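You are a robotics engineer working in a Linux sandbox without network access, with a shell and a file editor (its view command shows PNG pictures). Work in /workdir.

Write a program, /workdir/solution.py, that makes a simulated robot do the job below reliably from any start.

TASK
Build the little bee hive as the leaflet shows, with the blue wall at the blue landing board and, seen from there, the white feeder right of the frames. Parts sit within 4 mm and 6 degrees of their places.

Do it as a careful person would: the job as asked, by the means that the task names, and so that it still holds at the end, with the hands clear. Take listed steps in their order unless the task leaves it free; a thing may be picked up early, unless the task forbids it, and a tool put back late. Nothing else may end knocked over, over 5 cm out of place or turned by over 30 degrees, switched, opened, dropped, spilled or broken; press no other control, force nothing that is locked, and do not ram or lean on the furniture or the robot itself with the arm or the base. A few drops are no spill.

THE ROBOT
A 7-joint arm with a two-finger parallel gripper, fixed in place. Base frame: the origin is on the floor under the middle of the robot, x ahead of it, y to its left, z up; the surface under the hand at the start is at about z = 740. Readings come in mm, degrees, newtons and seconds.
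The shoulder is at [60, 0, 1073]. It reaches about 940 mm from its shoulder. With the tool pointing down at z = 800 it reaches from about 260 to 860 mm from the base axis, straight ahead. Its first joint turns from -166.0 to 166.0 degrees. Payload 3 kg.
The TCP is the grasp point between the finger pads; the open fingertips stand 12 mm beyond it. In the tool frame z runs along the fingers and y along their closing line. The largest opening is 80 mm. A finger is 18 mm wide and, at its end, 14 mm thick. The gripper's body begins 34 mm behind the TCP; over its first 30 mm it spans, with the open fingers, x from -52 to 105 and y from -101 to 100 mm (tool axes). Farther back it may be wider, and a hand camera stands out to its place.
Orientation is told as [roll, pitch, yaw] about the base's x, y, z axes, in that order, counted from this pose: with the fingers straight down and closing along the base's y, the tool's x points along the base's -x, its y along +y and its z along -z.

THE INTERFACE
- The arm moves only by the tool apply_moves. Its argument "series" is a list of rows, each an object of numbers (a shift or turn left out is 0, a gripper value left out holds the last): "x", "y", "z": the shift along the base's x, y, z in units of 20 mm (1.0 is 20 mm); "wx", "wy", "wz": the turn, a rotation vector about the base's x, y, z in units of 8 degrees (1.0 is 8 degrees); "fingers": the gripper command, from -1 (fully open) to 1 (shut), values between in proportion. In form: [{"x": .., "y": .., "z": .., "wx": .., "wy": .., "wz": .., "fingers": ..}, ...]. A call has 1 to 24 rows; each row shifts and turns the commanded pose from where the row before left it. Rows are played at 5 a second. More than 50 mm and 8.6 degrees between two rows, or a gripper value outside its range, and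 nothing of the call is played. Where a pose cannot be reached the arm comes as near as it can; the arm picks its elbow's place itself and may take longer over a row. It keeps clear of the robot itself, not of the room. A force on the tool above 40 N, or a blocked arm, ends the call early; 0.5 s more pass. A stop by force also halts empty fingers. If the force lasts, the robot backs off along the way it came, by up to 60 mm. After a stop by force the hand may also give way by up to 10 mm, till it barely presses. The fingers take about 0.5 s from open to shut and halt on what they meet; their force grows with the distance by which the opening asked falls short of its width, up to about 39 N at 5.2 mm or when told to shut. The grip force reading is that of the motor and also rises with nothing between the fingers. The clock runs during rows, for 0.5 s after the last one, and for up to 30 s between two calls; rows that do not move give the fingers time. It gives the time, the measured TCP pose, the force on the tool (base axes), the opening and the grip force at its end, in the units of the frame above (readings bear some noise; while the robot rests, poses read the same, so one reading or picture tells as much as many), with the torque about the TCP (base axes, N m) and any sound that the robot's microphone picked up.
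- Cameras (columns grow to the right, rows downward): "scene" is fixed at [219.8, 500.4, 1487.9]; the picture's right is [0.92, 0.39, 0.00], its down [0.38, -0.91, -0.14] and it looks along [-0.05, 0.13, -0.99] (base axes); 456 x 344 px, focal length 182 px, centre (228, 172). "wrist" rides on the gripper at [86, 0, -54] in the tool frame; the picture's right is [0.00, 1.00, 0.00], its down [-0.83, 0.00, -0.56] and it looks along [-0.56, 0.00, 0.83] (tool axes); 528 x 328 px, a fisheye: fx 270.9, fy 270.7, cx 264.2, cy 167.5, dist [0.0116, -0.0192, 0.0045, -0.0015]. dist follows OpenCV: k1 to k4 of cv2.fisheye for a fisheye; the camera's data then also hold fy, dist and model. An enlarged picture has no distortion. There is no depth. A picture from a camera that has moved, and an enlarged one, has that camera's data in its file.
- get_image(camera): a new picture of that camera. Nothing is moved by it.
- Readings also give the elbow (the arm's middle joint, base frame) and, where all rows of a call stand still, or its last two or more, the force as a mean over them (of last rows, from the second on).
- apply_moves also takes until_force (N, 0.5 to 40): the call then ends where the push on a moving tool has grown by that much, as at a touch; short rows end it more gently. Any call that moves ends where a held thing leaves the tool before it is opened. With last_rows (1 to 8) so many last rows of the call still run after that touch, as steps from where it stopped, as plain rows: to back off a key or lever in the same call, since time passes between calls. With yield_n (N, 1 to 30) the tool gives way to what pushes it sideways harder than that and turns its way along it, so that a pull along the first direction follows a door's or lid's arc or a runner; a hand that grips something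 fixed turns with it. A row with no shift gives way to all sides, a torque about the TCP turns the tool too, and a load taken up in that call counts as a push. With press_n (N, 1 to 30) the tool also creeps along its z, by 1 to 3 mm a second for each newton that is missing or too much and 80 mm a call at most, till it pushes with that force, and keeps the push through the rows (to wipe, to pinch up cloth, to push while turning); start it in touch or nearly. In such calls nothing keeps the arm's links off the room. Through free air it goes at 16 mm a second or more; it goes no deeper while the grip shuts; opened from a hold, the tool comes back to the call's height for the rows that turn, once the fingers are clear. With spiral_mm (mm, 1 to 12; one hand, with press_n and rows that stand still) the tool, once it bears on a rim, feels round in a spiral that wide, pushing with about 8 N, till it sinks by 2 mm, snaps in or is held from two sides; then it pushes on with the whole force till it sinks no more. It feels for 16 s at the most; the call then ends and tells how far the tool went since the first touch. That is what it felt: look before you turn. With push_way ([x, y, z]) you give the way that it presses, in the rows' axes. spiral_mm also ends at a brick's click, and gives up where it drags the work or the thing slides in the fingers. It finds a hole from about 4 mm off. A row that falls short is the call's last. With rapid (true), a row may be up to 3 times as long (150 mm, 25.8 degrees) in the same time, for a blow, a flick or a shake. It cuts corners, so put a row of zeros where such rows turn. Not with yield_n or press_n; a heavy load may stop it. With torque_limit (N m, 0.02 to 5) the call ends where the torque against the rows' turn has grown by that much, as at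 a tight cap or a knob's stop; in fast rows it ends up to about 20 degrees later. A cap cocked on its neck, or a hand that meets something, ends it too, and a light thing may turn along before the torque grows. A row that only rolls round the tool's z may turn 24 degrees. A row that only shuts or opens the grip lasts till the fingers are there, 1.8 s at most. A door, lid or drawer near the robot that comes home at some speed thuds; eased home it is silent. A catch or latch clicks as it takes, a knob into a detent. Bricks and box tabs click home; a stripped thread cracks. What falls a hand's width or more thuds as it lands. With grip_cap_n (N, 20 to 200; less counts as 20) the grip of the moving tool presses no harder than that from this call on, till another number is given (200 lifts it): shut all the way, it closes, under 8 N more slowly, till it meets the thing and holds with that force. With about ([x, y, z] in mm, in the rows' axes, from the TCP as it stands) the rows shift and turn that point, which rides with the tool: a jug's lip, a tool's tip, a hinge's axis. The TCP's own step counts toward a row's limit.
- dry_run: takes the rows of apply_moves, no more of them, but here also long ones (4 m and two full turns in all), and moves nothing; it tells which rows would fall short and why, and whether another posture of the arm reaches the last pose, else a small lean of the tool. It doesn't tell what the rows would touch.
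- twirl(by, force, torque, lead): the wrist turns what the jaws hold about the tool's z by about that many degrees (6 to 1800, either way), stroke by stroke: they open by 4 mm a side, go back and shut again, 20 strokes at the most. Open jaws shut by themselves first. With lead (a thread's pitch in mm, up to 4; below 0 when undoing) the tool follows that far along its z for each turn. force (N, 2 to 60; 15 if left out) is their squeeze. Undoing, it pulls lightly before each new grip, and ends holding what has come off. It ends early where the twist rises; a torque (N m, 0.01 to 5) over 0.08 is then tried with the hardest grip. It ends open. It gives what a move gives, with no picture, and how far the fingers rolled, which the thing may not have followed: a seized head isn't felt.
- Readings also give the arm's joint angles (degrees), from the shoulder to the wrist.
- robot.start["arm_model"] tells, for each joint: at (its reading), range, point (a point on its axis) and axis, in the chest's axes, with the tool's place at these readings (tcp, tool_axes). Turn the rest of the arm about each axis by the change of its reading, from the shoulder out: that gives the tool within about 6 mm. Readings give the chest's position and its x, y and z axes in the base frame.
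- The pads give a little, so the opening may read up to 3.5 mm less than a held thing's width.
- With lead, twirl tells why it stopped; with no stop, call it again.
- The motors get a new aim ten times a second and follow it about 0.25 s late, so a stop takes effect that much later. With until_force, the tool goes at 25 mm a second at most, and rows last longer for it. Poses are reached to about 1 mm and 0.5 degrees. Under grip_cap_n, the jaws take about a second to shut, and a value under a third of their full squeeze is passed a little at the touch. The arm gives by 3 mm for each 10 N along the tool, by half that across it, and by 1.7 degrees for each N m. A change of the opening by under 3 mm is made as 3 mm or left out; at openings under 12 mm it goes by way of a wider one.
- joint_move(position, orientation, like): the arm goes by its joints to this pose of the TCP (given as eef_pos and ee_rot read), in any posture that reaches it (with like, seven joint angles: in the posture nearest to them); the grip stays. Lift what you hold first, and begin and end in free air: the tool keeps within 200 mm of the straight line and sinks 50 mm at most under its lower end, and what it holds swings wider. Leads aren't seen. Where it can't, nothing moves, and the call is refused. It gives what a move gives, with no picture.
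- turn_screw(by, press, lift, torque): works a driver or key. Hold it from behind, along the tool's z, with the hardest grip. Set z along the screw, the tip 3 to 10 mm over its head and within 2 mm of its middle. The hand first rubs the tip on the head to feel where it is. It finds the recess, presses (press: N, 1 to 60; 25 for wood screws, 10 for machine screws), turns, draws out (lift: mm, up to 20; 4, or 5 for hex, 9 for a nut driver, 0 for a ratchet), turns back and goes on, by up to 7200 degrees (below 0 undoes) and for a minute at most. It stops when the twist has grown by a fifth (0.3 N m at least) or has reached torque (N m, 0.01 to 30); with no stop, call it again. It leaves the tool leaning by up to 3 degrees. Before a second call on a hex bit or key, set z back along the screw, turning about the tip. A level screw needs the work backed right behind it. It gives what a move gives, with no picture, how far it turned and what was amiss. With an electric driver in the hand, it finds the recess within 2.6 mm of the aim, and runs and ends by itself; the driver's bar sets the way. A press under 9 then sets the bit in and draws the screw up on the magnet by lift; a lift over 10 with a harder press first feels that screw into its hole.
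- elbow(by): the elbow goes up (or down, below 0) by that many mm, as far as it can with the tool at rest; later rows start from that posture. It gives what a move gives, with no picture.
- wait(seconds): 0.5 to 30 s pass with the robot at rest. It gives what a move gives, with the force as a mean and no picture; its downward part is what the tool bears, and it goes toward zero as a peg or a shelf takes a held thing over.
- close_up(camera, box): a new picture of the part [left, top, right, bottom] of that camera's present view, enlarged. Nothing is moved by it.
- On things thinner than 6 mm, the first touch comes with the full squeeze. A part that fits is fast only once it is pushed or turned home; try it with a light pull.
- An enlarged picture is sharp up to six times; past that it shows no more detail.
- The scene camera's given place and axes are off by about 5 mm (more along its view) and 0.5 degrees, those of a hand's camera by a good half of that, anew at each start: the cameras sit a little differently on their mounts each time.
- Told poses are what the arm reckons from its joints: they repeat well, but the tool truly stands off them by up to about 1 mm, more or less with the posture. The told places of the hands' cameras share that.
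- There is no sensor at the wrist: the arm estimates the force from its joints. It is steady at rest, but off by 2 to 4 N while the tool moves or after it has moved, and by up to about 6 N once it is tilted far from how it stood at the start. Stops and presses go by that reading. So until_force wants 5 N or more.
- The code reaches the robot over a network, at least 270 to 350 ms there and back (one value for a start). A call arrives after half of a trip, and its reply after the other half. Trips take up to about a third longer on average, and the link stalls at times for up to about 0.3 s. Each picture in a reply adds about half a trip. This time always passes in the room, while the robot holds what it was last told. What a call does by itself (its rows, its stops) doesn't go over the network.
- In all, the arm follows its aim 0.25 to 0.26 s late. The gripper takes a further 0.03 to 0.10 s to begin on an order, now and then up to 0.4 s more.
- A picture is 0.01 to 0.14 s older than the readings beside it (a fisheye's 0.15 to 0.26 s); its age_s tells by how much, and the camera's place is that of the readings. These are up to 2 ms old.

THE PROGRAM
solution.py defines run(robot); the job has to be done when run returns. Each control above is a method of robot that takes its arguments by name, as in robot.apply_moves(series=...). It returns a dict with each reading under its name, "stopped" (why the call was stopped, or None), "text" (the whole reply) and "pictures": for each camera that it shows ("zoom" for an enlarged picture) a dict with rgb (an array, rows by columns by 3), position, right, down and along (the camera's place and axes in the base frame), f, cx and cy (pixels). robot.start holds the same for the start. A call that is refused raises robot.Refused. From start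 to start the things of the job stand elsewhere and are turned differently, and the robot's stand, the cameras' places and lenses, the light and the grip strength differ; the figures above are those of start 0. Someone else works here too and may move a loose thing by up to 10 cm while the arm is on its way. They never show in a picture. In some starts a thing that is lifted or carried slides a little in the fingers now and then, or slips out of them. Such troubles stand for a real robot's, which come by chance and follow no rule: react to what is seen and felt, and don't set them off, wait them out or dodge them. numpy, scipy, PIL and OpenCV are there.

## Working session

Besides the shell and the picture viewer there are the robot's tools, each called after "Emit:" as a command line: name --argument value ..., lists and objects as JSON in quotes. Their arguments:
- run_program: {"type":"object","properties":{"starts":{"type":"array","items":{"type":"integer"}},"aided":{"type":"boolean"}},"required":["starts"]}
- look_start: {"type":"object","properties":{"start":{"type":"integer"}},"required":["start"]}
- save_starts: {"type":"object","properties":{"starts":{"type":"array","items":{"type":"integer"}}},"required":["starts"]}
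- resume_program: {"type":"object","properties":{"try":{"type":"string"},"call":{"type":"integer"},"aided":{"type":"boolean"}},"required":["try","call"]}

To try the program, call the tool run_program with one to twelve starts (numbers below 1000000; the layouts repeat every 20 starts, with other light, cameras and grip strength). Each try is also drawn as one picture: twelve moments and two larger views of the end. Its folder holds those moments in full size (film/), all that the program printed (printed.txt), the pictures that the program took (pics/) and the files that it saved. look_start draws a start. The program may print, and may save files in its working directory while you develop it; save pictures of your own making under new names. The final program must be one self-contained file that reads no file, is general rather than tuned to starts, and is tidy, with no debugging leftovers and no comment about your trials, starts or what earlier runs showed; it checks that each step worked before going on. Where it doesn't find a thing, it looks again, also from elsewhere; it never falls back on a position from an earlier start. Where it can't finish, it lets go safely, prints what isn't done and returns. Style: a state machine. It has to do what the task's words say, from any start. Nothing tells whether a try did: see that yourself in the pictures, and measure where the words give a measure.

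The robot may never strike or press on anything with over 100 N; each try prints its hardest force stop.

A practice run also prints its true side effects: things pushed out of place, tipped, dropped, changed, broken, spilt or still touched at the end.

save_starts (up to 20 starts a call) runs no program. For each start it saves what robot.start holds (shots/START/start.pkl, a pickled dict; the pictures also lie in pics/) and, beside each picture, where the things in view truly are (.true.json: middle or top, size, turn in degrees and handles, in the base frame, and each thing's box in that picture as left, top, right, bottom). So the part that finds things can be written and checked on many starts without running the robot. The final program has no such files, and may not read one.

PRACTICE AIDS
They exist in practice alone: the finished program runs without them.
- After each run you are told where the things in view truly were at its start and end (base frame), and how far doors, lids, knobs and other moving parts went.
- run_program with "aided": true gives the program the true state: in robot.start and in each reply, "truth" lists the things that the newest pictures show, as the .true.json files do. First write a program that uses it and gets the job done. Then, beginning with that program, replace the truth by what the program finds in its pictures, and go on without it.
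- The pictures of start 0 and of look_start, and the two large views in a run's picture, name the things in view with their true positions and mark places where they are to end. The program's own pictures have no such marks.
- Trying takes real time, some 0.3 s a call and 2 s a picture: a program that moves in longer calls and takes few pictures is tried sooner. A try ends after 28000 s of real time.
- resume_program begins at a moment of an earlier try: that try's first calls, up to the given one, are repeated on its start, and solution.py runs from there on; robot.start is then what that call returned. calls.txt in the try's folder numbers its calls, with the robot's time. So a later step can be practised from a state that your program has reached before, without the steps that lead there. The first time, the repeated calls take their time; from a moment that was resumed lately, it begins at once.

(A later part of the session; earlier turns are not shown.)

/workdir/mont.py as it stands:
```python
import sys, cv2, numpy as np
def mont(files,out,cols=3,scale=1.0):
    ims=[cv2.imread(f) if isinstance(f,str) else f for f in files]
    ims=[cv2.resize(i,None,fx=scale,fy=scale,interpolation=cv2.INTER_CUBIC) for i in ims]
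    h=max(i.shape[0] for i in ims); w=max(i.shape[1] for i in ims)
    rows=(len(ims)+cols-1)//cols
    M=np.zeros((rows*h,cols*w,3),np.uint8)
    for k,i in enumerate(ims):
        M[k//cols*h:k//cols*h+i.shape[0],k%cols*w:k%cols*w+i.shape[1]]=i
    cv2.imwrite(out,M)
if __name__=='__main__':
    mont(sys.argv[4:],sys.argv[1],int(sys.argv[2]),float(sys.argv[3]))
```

```bash
cd /workdir && ls -la && ls src runs && wc -l src/*.py && cat src/a_geo.py src/b_kit.py
```

```text
total 128
drwxr-xr-x  7 agent agent  4096 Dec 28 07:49 .
drwxr-xr-x 22 root  root   4096 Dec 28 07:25 ..
-rw-r--r--  1 agent agent  2129 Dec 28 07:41 dev.py
-rw-r--r--  1 agent agent  2417 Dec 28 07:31 e1.py
-rw-r--r--  1 agent agent  2547 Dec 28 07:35 e2.py
-rw-r--r--  1 agent agent  2801 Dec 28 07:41 e3.py
-rw-r--r--  1 agent agent  1455 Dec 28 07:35 kin.py
-rw-r--r--  1 agent agent   590 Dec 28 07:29 mont.py
drwxr-xr-x  2 agent agent  4096 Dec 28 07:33 pics
drwxr-xr-x  7 agent agent  4096 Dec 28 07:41 runs
drwxr-xr-x 22 agent agent  4096 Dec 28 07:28 shots
-rw-r--r--  1 agent agent   407 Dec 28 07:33 show.py
-rw-r--r--  1 agent agent  6385 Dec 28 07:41 solution.py
drwxr-xr-x  2 agent agent  4096 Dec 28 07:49 src
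drwxr-xr-x  3 agent agent  4096 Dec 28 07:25 start0
-rw-r--r--  1 agent agent  1056 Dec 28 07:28 survey.py
-rw-r--r--  1 agent agent 26149 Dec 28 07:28 survey.txt
-rw-r--r--  1 agent agent   596 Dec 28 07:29 survey2.py
-rw-r--r--  1 agent agent  1503 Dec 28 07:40 t1.py
-rw-r--r--  1 agent agent   851 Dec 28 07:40 t2.py
-rw-r--r--  1 agent agent   552 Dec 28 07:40 t3.py
-rw-r--r--  1 agent agent   943 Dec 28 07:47 t4.py
-rw-r--r--  1 agent agent   933 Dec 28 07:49 t5.py
-rw-r--r--  1 agent agent  1057 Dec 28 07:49 t6.py
-rw-r--r--  1 agent agent  1853 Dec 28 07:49 tools.py
runs:
002_start1
003_start0
004_start1
005_start18
006_start1

src:
a_geo.py
b_kit.py
c_vis.py
d_arm.py
  133 src/a_geo.py
   78 src/b_kit.py
  168 src/c_vis.py
   83 src/d_arm.py
  462 total
"""Builds the little bee hive: posts, walls, entrance block, frames, feeder, crown board, plug, roof.

Lengths are in mm, angles in degrees, poses are 4 x 4 matrices in the robot's base frame.
"""
import itertools

import cv2
import numpy as np
from scipy.spatial import ConvexHull
from scipy.spatial.transform import Rotation

UP = np.array([0.0, 0.0, 1.0])


# ---------------------------------------------------------------- poses and solids

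def pose(x=0.0, y=0.0, z=0.0, yaw=0.0, pitch=0.0, roll=0.0):
    (cz, cy, cx), (sz, sy, sx) = np.cos(np.radians([yaw, pitch, roll])), np.sin(np.radians([yaw, pitch, roll]))
    return np.array([[cz * cy, cz * sy * sx - sz * cx, cz * sy * cx + sz * sx, x],
                     [sz * cy, sz * sy * sx + cz * cx, sz * sy * cx - cz * sx, y],
                     [-sy, cy * sx, cy * cx, z],
                     [0.0, 0.0, 0.0, 1.0]])


def inv(T):
    out = np.eye(4)
    out[:3, :3] = T[:3, :3].T
    out[:3, 3] = -T[:3, :3].T @ T[:3, 3]
    return out


def apply(T, points):
    return np.asarray(points, float) @ T[:3, :3].T + T[:3, 3]


def shifted(T, by):
    out = T.copy()
    out[:3, 3] += by
    return out


def unit(v):
    return v / np.maximum(np.linalg.norm(v, axis=-1, keepdims=True), 1e-9)


def wrap(angle, period=360.0):
    return (angle + period / 2) % period - period / 2


def yaw_of(T):
    return np.degrees(np.arctan2(T[1, 0], T[0, 0]))


def tilt_of(T):
    return np.degrees(np.arccos(np.clip(T[2, 2], -1, 1)))


def turn_between(A, B):
    """The rotation vector, in base axes, that turns pose A into pose B."""
    return Rotation.from_matrix(B[:3, :3] @ A[:3, :3].T).as_rotvec(degrees=True)


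def box(x0, x1, y0, y1, z0, z1):
    return np.array(list(itertools.product((x0, x1), (y0, y1), (z0, z1))), float)


def slab(half_x, half_y, z0, z1):
    return box(-half_x, half_x, -half_y, half_y, z0, z1)


def ring(radius, z, sides=32):
    a = np.arange(sides) * 2 * np.pi / sides
    return np.c_[radius * np.cos(a), radius * np.sin(a), np.full(sides, float(z))]


def rectangle(x0, x1, y0, y1, z):
    return np.array([[x0, y0, z], [x1, y0, z], [x1, y1, z], [x0, y1, z]], float)


class Shape:
    """A union of convex solids, with points along its edges and along outlines marked on its top."""

    def __init__(self, solids, marks=(), step=2.5):
        self.corners = np.vstack(solids)
        self.centre = (self.corners.min(0) + self.corners.max(0)) / 2
        self.radius = np.linalg.norm(self.corners - self.centre, axis=1).max()
        hulls = [ConvexHull(s) for s in solids]
        self.planes = [np.unique(h.equations.round(5), axis=0) for h in hulls]
        rows = []
        for hull in hulls:
            for i, j in np.ndindex(*hull.neighbors.shape):
                k = hull.neighbors[i, j]
                n1, n2 = hull.equations[i, :3], hull.equations[k, :3]
                if k > i and n1 @ n2 < 0.9999:
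                    rows.append(self.sample(*hull.points[np.delete(hull.simplices[i], j)], n1, n2, step))
        rows = np.vstack(rows)
        p, n1, n2 = rows[:, :3], rows[:, 6:9], rows[:, 9:]
        cos = np.sum(n1 * n2, axis=1, keepdims=True)
        over_faces = p + 0.1 * n1 - 0.1 * unit(n2 - cos * n1), p + 0.1 * n2 - 0.1 * unit(n1 - cos * n2)
        rows = rows[(self.distance(over_faces[0]) > 0) & (self.distance(over_faces[1]) > 0)]
        drawn = [self.sample(a, b, UP, UP, step) for m in marks for a, b in zip(m, np.roll(m, -1, axis=0))]
        rows = np.vstack([rows] + drawn)
        self.points, self.tangents, self.n1, self.n2 = np.split(rows, 4, axis=1)
        cos = np.sum(self.n1 * self.n2, axis=1)
        self.sharp = (cos < 0.9) | (cos > 0.9999)

    @staticmethod
    def sample(a, b, n1, n2, step):
        n = max(1, int(round(np.linalg.norm(b - a) / step)))
        along = a + np.outer((np.arange(n) + 0.5) / n, b - a)
        return np.hstack([along, np.tile(np.r_[unit(b - a), n1, n2], (n, 1))])

    def distance(self, points):
        """A lower bound of the distance from the shape, below 0 inside it."""
        return np.min([(points @ p[:, :3].T + p[:, 3]).max(1) for p in self.planes], axis=0)

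    def gap_to(self, points, enough):
        near = np.all((points > self.corners.min(0) - enough) & (points < self.corners.max(0) + enough), axis=1)
        return self.distance(points[near]).min() if near.any() else enough

    def hides(self, eye, points):
        """Which points cannot be seen from the eye, all in the shape's own frame."""
        rays = points - eye
        limit = 1 - 0.3 / np.linalg.norm(rays, axis=1)
        hidden = np.zeros(len(points), bool)
        for p in self.planes:
            slope = rays @ p[:, :3].T
            slope[np.abs(slope) < 1e-9] = 1e-9
            at = -(p[:, :3] @ eye + p[:, 3] + 0.03) / slope
            enter = np.where(slope < 0, at, 0).max(1)
            leave = np.where(slope > 0, at, np.inf).min(1)
            hidden |= (enter < leave) & (enter < limit)
        return hidden


# ---------------------------------------------------------------- the kit and the hand

TABLE = 740.0
PIXEL_CENTRE = 0.5
BOARD = 24.0                          # thickness of the floor board and of the low racks
WALL_HEIGHT = 105.0
FRONT, BACK, SIDE = -51.0, 81.0, 100.0   # lines of the posts on the floor board; the landing board is at -y
MIDDLE = (FRONT + BACK) / 2
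NOTCHES = (-72.0, -36.0, 0.0, 36.0, 72.0)
RIM = BOARD + WALL_HEIGHT
LUG = 11.4                            # thickness of the lugs of frames and feeder
CROWN_TOP = 22.0
PLUG_STEM, PLUG_TOP = 16.0, 30.0
RIDGE = 89.0


def prism(outline, half, axis):
    """A convex outline, drawn out by half to both sides along x (axis 0) or y (axis 1)."""
    return np.array([np.insert(np.array(p, float), axis, side) for p in outline for side in (-half, half)])


def notched_wall(entrance):
    def tooth(a, b):
        return prism([(a, 93), (b, 93), (a, 101), (b, 101), (a + 3 * (a > -93), 105), (b - 3 * (b < 93), 105)], 4.5, 1)

    ends = [-93.5] + [x + side for x in NOTCHES for side in (-10.5, 10.5)] + [93.5]
    feet = [box(-93.5, -23.5, -4.5, 4.5, 0, 13), box(23.5, 93.5, -4.5, 4.5, 0, 13)] if entrance else []
    return Shape([slab(93.5, 4.5, 13 * entrance, 93), *feet, *(tooth(a, b) for a, b in zip(ends[::2], ends[1::2]))])


def tongue(side):
    return np.vstack([box(7 * side, 23 * side, 0, 8, 0, 12), box(7 * side, 20.8 * side, 8, 11, 0, 9.8)])


FLOOR = Shape([slab(118, 99, 0, BOARD)],
              [rectangle(x - 7, x + 7, y - 7, y + 7, BOARD) for x in (-SIDE, SIDE) for y in (FRONT, BACK)]
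              + [rectangle(-75, 75, -99, -73, BOARD)])
POST = Shape([box(-6, 13, -6, 13, 0, 105), box(-13, -5, -13, -5, 0, 105), box(-13, -6, 5, 13, 0, 105),
              box(5, 13, -13, -6, 0, 105), np.vstack([slab(6.6, 6.6, -15, 0), slab(4, 4, -18, -15)])], step=1.5)
END_WALL = Shape([slab(59.5, 4.5, 0, WALL_HEIGHT)], step=1.5)
BACK_WALL = notched_wall(False)
BLUE_WALL = notched_wall(True)
BLOCK = Shape([box(-28, 28, -12, 0, 7, 24), box(-28, -7, -12, 0, 0, 7), box(7, 28, -12, 0, 0, 7),
               tongue(-1), tongue(1)], step=1.0)
FRAME = Shape([slab(76, 10, -LUG, 0), slab(55, 7, -92, -LUG)], step=1.5)
FEEDER = Shape([slab(55, 13, -87.5, 0), slab(76, 10, -LUG, 0)], [rectangle(-52.5, 52.5, -10.5, 10.5, 0)], step=1.5)
CROWN = Shape([slab(113, 79, 0, 6.7), np.vstack([ring(21, 6.7), ring(21, CROWN_TOP)])], [ring(14, CROWN_TOP)])
PLUG = Shape([np.vstack([ring(16, PLUG_STEM), ring(16, PLUG_TOP - 1), ring(15, PLUG_TOP)]),
              np.vstack([ring(11.5, 0), ring(11.5, PLUG_STEM)])], step=1.0)
ROOF = Shape([prism([(0, 68), (0, 75), (side * 98, 29), (side * 98, 35.5)], 130, 0) for side in (-1, 1)]
             + [slab(130, 11, 68, RIDGE), prism([(-88, 0), (88, 0), (-88, 33), (88, 33), (0, 68)], 122.5, 0)])

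# The hand's frame has its origin at the TCP, z back along the fingers, y along their closing line
# and x away from the camera, so that its roll, pitch and yaw are those of the readings.
HAND = Shape([np.vstack([slab(17, 100, 36, 36), slab(22, 104, 48, 48), slab(32, 104, 112, 112)]),
              box(28, 52, -18, 18, 52, 92),
              prism([(-98, 50), (-112, 69), (-92, 86), (-77, 66)], 14, 1),
              prism([(-82, 70), (-90, 82), (-28, 112), (-28, 98)], 7, 1),
              np.vstack([ring(46, 105, 8), ring(85, 125, 8), ring(85, 165, 8)])], step=8.0)
FINGER = Shape([box(-9, 9, 0, 14, -12, 11),
                np.vstack([box(-9, 9, 5, 14, 9, 9), box(-10.5, 10.5, 14, 27, 30, 40)])], step=3.0)


def fingers(hand, gap):
    return [(FINGER, hand @ pose(yaw=side) @ pose(y=gap / 2)) for side in (0, 180)]


def clearance(group, others, enough=40.0):
    """The least distance between two lists of (shape, pose), or enough if it is more."""
    least = enough
    for a, A in group:
        for b, B in others:
            T = inv(B) @ A
            if np.linalg.norm(apply(T, a.centre) - b.centre) - a.radius - b.radius < least:
                least = min(least, b.gap_to(apply(T, a.points), least), a.gap_to(apply(inv(T), b.points), least))
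    return least
```

```bash
cd /workdir && cat src/c_vis.py src/d_arm.py tools.py
```

```text
# ---------------------------------------------------------------- pictures and edge fitting

class View:
    """One picture with its camera. `mount` is the correction of the camera's told place."""

    def __init__(self, picture, mount=None):
        self.rgb = picture["rgb"]
        self.height, self.width = self.rgb.shape[:2]
        self.told = np.eye(4)
        axes = np.array([picture["right"], picture["down"], picture["along"]], float).T
        self.told[:3, :3] = Rotation.from_matrix(axes).as_matrix()
        self.told[:3, 3] = picture["position"]
        self.f = np.array([picture["f"], picture.get("fy", picture["f"])], float)
        self.c = np.array([picture["cx"], picture["cy"]], float) - PIXEL_CENTRE
        self.dist = picture.get("dist") if picture.get("model") == "fisheye" else None
        self.remount(np.eye(4) if mount is None else mount)
        self.blockers = []
        self.slopes = {}

    def remount(self, mount):
        self.T = self.told @ mount
        self.eye = self.T[:3, 3]

    def project(self, points):
        p = (points - self.eye) @ self.T[:3, :3]
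        if self.dist is None:
            return p[..., :2] / np.maximum(p[..., 2:], 1e-3) * self.f + self.c
        r = np.maximum(np.linalg.norm(p[..., :2], axis=-1, keepdims=True), 1e-9)
        a = np.arctan2(r, p[..., 2:])
        return p[..., :2] / r * a * (1 + sum(k * a ** (2 * i + 2) for i, k in enumerate(self.dist))) * self.f + self.c

    def inside(self, uv, border=3):
        return ((uv >= border) & (uv <= np.array([self.width, self.height]) - 1 - border)).all(-1)

    def scale(self, point):
        """Pixels per mm at a point."""
        p = (point - self.eye) @ self.T[:3, :3]
        return self.f[0] / (max(p[2], 1.0) if self.dist is None else np.linalg.norm(p))

    def unhidden(self, points, things=()):
        free = np.ones(len(points), bool)
        for shape, T in itertools.chain(self.blockers, things):
            back = inv(T)
            eye, local = apply(back, self.eye), apply(back, points)
            rays = unit(local - eye)
            near = free & (np.linalg.norm(np.cross(rays, shape.centre - eye), axis=1) < shape.radius)
            if near.any():
                free[near] = ~shape.hides(eye, local[near])
        return free

    def slope(self, blur):
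        """The picture's structure tensor (xx, xy, yy), in which hue counts for more than shade."""
        if blur not in self.slopes:
            r, g, b = cv2.split(cv2.GaussianBlur(np.log(self.rgb.astype(np.float32) + 25), (0, 0), blur))
            tensor = np.zeros((self.height, self.width, 3), np.float32)
            for layer in ((r + g + b) / 3, 1.2 * (r - g), 0.8 * ((r + g) / 2 - b)):
                gx, gy = (cv2.Scharr(layer, -1, dx, 1 - dx, scale=1 / 32) for dx in (1, 0))
                tensor += np.dstack([gx * gx, gx * gy, gy * gy])
            self.slopes[blur] = tensor * (2 * np.pi * (blur ** 2 + 0.8))
        return self.slopes[blur]

    def contrast(self, uv, normals, blur):
        """The height of the step across edges with these normals, at pixels uv (edges x tries x 2)."""
        t = cv2.remap(self.slope(blur), uv.astype(np.float32), None, cv2.INTER_LINEAR)
        nx, ny = normals[..., 0], normals[..., 1]
        across = t[..., 0] * nx * nx + 2 * t[..., 1] * nx * ny + t[..., 2] * ny * ny
        return np.sqrt(np.maximum(across - 1.5 * (t[..., 0] + t[..., 2] - across), 0))

    def edges(self, shape, T, things=(), most=500):
        """The shape's edge points that show clearly at pose T: indices, pixels and normals."""
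        points = apply(T, shape.points)
        to_eye = unit(apply(inv(T), self.eye) - shape.points)
        f1, f2 = np.sum(shape.n1 * to_eye, axis=1), np.sum(shape.n2 * to_eye, axis=1)
        uv = self.project(points)
        side_on = np.abs(np.sum(shape.tangents * to_eye, axis=1)) < 0.97
        i = np.flatnonzero((np.maximum(f1, f2) > 0.02) & (shape.sharp | (f1 * f2 < 0)) & side_on & self.inside(uv))
        i = i[::len(i) // (2 * most) + 1]
        i = i[self.unhidden(points[i], [(shape, T), *things])]
        i = i[::len(i) // most + 1]
        along = unit(self.project(points[i] + 0.1 * shape.tangents[i] @ T[:3, :3].T) - uv[i])
        return i, uv[i], along[:, ::-1] * [1, -1]

    def snap(self, uv, normals, reach):
        """For each edge point, the way along its normal to the likeliest edge, and that edge's contrast."""
        steps = np.arange(-reach - 1, reach + 1.01, 0.5)
        along = normals[:, None, ::-1] * [1, -1]
        tries = uv[:, None] + steps[None, :, None] * normals[:, None]
        profile = np.mean([self.contrast(tries + k * along, normals[:, None], 0.8) for k in (-1.5, 0, 1.5)], axis=0)
        left, mid, right = profile[:, :-2], profile[:, 1:-1], profile[:, 2:]
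        worth = np.where((mid > left) & (mid >= right), np.sqrt(mid), 0) * np.exp(-1.5 * (steps[1:-1] / reach) ** 2)
        best = np.arange(len(uv)), worth.argmax(1)
        around = np.clip(best[1][:, None] + np.arange(-1, 4), 0, len(steps) - 1)
        height = np.take_along_axis(profile, around, 1)
        height = np.maximum(height - height[:, [0, -1]].max(1, keepdims=True), 0) + 1e-9
        way = np.sum(height * steps[around], axis=1) / height.sum(1)
        return way, np.where(worth[best] > 0, mid[best], 0)


def adjust(layout, spread, reaches=(6, 4, 3, 2, 2), things=(), start=None):
    """Fits unknowns to picture edges. layout(x) lists (view, shape, pose); spread is each unknown's prior.

    Returns the unknowns, the share of the edge points that were found, and the unknowns' standard errors.
    """
    spread = np.asarray(spread, float)
    x = np.zeros(len(spread)) if start is None else np.array(start, float)
    share, errors = 0.0, spread
    for reach in reaches:
        seen, ways, contrasts = [], [], []
        for view, shape, T in layout(x):
            i, uv, normals = view.edges(shape, T, things)
            seen.append((i, uv, normals))
            if len(i):
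                way, contrast = view.snap(uv, normals, reach)
                ways.append(way)
                contrasts.append(contrast)
        if sum(map(len, ways)) < 8:
            return x, 0.0, spread
        way, contrast = np.concatenate(ways), np.concatenate(contrasts)

        def moved(y):
            return np.concatenate([np.sum((view.project(apply(T, shape.points[i])) - uv) * normals, axis=1)
                                   for (view, shape, T), (i, uv, normals) in zip(layout(y), seen)])

        J = np.stack([moved(x + 0.01 * e) / 0.01 for e in np.eye(len(x))], axis=1)
        trust = np.clip((contrast - 0.04) / 0.2, 0, 1)
        step = np.zeros(len(x))
        for tolerance in (reach / 2, reach / 3, reach / 4, reach / 4):
            weight = trust / (1 + ((way - J @ step) / tolerance) ** 2) ** 2
            normal = J.T @ (J * weight[:, None]) + np.diag(spread ** -2.0)
            step = np.linalg.solve(normal, J.T @ (weight * way) - x / spread ** 2)
        x = x + step
        share = np.mean((np.abs(way - J @ step) < 1.2) & (contrast > 0.07))
        errors = np.sqrt(np.diag(np.linalg.inv(normal)))
    layout(x)
    return x, share, errors


def sweep(view, shape, T, span, turn, things=(), keep=1):
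    """Tries the shape at every place within span of pose T and turned by up to turn. Returns the best poses."""
    centre = apply(T, shape.centre)
    scale = view.scale(centre)
    step = max(span / 22, 1.5 / scale)
    blur = float(np.clip(round(step * scale * 0.6), 1, 6))
    ticks = np.arange(-np.ceil(span / step), np.ceil(span / step) + 1) * step
    shifts = np.array([(x, y, 0) for x in ticks for y in ticks])
    flat = np.linalg.norm((apply(T, shape.corners) - centre)[:, :2], axis=1).max()
    turns = int(np.ceil(np.radians(turn) * flat / (1.5 * step)))
    found = []
    for yaw in np.linspace(-turn, turn, 2 * turns + 1):
        turned = pose(*centre, yaw) @ pose(*-centre) @ T
        i, _, normals = view.edges(shape, turned, things, most=160)
        if len(i) < 8:
            continue
        uv = view.project(apply(turned, shape.points[i])[:, None] + shifts)
        score = np.sqrt(np.minimum(view.contrast(uv, normals[:, None], blur), 0.4)).mean(0)
        found += [(score[k], shifted(turned, shifts[k])) for k in np.argsort(-score)[:8]]
    best = []
    for _, U in sorted(found, key=lambda f: -f[0]):
        if len(best) < keep and all(separation(shape, U, V) > 3 * step for V in best):
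            best.append(U)
    return best


def separation(shape, A, B):
    """How far the shape's corners move from pose A to pose B, at the most."""
    return np.linalg.norm(apply(A, shape.corners) - apply(B, shape.corners), axis=1).max()


# ---------------------------------------------------------------- the arm

class Kinematics:
    """The arm's joints, from the model that the robot gives at the start."""

    def __init__(self, start):
        model, chest = start["arm_model"], np.array(start["chest position"], float)
        self.zero = np.array(model["at"], float)
        self.low, self.high = np.array(model["range"], float).T
        self.points = np.array(model["point"]) + chest
        self.axes = unit(np.array(model["axis"], float))
        self.crosses = [np.cross(np.eye(3), a) for a in self.axes]
        self.hand = np.eye(4)
        self.hand[:3, :3] = Rotation.from_matrix(np.array(model["tool_axes"]).T * [-1, 1, -1]).as_matrix()
        self.hand[:3, 3] = model["tcp"] + chest
        self.shoulder = self.points[0]

    def forward(self, q):
        """The hand's pose, and a point on each joint's axis with its direction."""
        T, points, axes = np.eye(4), [], []
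        for point, axis, K, angle in zip(self.points, self.axes, self.crosses, np.radians(q - self.zero)):
            points.append(T[:3, :3] @ point + T[:3, 3])
            axes.append(T[:3, :3] @ axis)
            T[:3, :3] = T[:3, :3] @ (np.eye(3) + np.sin(angle) * K + (1 - np.cos(angle)) * K @ K)
            T[:3, 3] = points[-1] - T[:3, :3] @ point
        return T @ self.hand, np.array(points), np.array(axes)

    def strain(self, q):
        """How far each joint is into the last stretch of its range, 0 to 1, signed."""
        zone = np.array([25, 25, 25, 12, 25, 25, 20])
        low = self.low + [0, 0, 0, 24, 0, 0, 0]    # the elbow is straight before its range ends
        return np.maximum(1 - (self.high - q) / zone, 0) - np.maximum(1 - (q - low) / zone, 0)

    def cost(self, q):
        return 4 * np.sum(self.strain(q) ** 2) + (q[2] / 90) ** 2 + (q[4] / 180) ** 2

    def solve(self, hand, q, rounds=40):
        """Joint angles near q that give this pose of the hand, or None."""
        q = np.array(q, float)
        for k in range(rounds + 6):
            T, points, axes = self.forward(q)
            error = np.r_[(hand[:3, 3] - T[:3, 3]) / 5, turn_between(T, hand)]
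            J = np.r_[np.cross(axes, T[:3, 3] - points).T * np.radians(1) / 5, axes.T]
            wish = -12 * self.strain(q) - q * [0, 0, 0.08, 0, 0.02, 0, 0] if k < rounds else np.zeros(7)
            freedom = 1 - 0.95 * np.minimum(np.abs(self.strain(q)), 1) ** 2
            solver = freedom[:, None] * J.T @ np.linalg.inv((J * freedom) @ J.T + 1e-4 * np.eye(6))
            step = wish + solver @ (error - J @ wish)
            if np.abs(step).max() < 0.15 and np.abs(error).max() < 0.1:
                return q
            q = np.clip(q + step * min(1, 20 / np.abs(step).max()), self.low + 1, self.high - 1)
        return q if np.abs(error).max() < 0.1 else None

    def azimuth(self, point):
        return np.degrees(np.arctan2(point[1] - self.shoulder[1], point[0] - self.shoulder[0]))

    def postures(self, path):
        """Ways to follow a list of hand poses, the easiest first: (cost, joint angles at each pose)."""
        found = []
        if max(np.linalg.norm(apply(T, 207 * UP) - self.shoulder) for T in path) > 810:
            return found
        azimuth = self.azimuth(path[-1][:3, 3])
        roll = wrap(azimuth - yaw_of(path[-1]) + 45) - 45
        for swing, wrist in ((0, 0), (50, 0), (-50, 0), (60, -90), (-60, 90)):
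            if found and found[0][0] < 0.5:
                break
            chain = [np.array([azimuth - swing, 15, swing, 125, wrist, 55, wrap(roll - wrist + 45) - 45])]
            for T in path[::-1]:
                q = self.solve(T, chain[-1], 40 if len(chain) == 1 else 4)
                if q is None or (len(chain) > 1 and np.abs(q - chain[-1])[[1, 3, 4, 5, 6]].max() > 60):
                    break
                chain.append(q)
            else:
                if all(np.abs(chain[-1] - other[0]).max() > 15 for _, other in found):
                    found.append((max(self.cost(q) for q in chain[1:]), chain[:0:-1]))
                    found.sort(key=lambda f: f[0])
        return found

    def links(self, q):
        """Centres of balls, 65 mm in radius, that cover the forearm and the wrist."""
        T, points, _ = self.forward(q)
        return np.vstack([np.linspace(points[3], points[5], 6), apply(T, 215 * UP)])
import pickle,glob,json,sys
for f in sorted(glob.glob('/workdir/src/[a-d]_*.py')): exec(compile(open(f).read(),f,'exec'))
from mont import mont
def draw(view,items,things=(),k=1,col=(0,255,255),im=None):
    if im is None: im=cv2.resize(np.ascontiguousarray(view.rgb[:,:,::-1]),None,fx=k,fy=k,interpolation=cv2.INTER_CUBIC)
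    for shape,T in items:
        i,uv,n=view.edges(shape,T,things,most=3000)
        for p in (uv+0.5)*k-0.5: cv2.circle(im,(int(p[0]*16),int(p[1]*16)),10,col,-1,cv2.LINE_AA,4)
    return im
def ortho(view,T,x0,x1,y0,y1,res):
    X,Y=np.meshgrid(np.arange(x0,x1,res),np.arange(y1,y0,-res))
    uv=view.project(apply(T,np.dstack([X,Y,0*X])))
    return cv2.remap(np.ascontiguousarray(view.rgb[:,:,::-1]),uv.astype(np.float32),None,cv2.INTER_CUBIC)
def grid(im,x0,x1,y0,y1,res,st=10):
    for x in np.arange(np.ceil(x0/st)*st,x1,st):
        u=int(round((x-x0)/res)); cv2.line(im,(u,0),(u,6),(0,255,255)); cv2.putText(im,str(int(x)),(u-8,18),0,0.35,(0,255,255))
        for y in np.arange(np.ceil(y0/st)*st,y1,st): cv2.circle(im,(u,int(round((y1-y)/res))),1,(255,255,0),-1)
    for y in np.arange(np.ceil(y0/st)*st,y1,st):
        v=int(round((y1-y)/res)); cv2.line(im,(0,v),(6,v),(0,255,255)); cv2.putText(im,str(int(y)),(8,v+4),0,0.35,(0,255,255))
    return im
def mount(x):
    M=np.eye(4); M[:3,:3]=Rotation.from_rotvec(x[3:6],degrees=True).as_matrix(); M[:3,3]=x[:3]; return M
np.set_printoptions(suppress=True,precision=2,linewidth=200)
def og(v,T,x0,x1,y0,y1,res,st=10,label=''):
    im=grid(ortho(v,T,x0,x1,y0,y1,res),x0,x1,y0,y1,res,st); cv2.putText(im,label,(40,im.shape[0]-8),0,0.5,(255,255,255)); return im
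def tri(obs):
    A=np.zeros((3,3));b=np.zeros(3)
    for v,uv in obs:
        d=unit(v.T[:3,:3]@np.r_[(np.array(uv)-v.c)/v.f,1]); Pm=np.eye(3)-np.outer(d,d); A+=Pm; b+=Pm@v.eye
    return np.linalg.solve(A,b)
```

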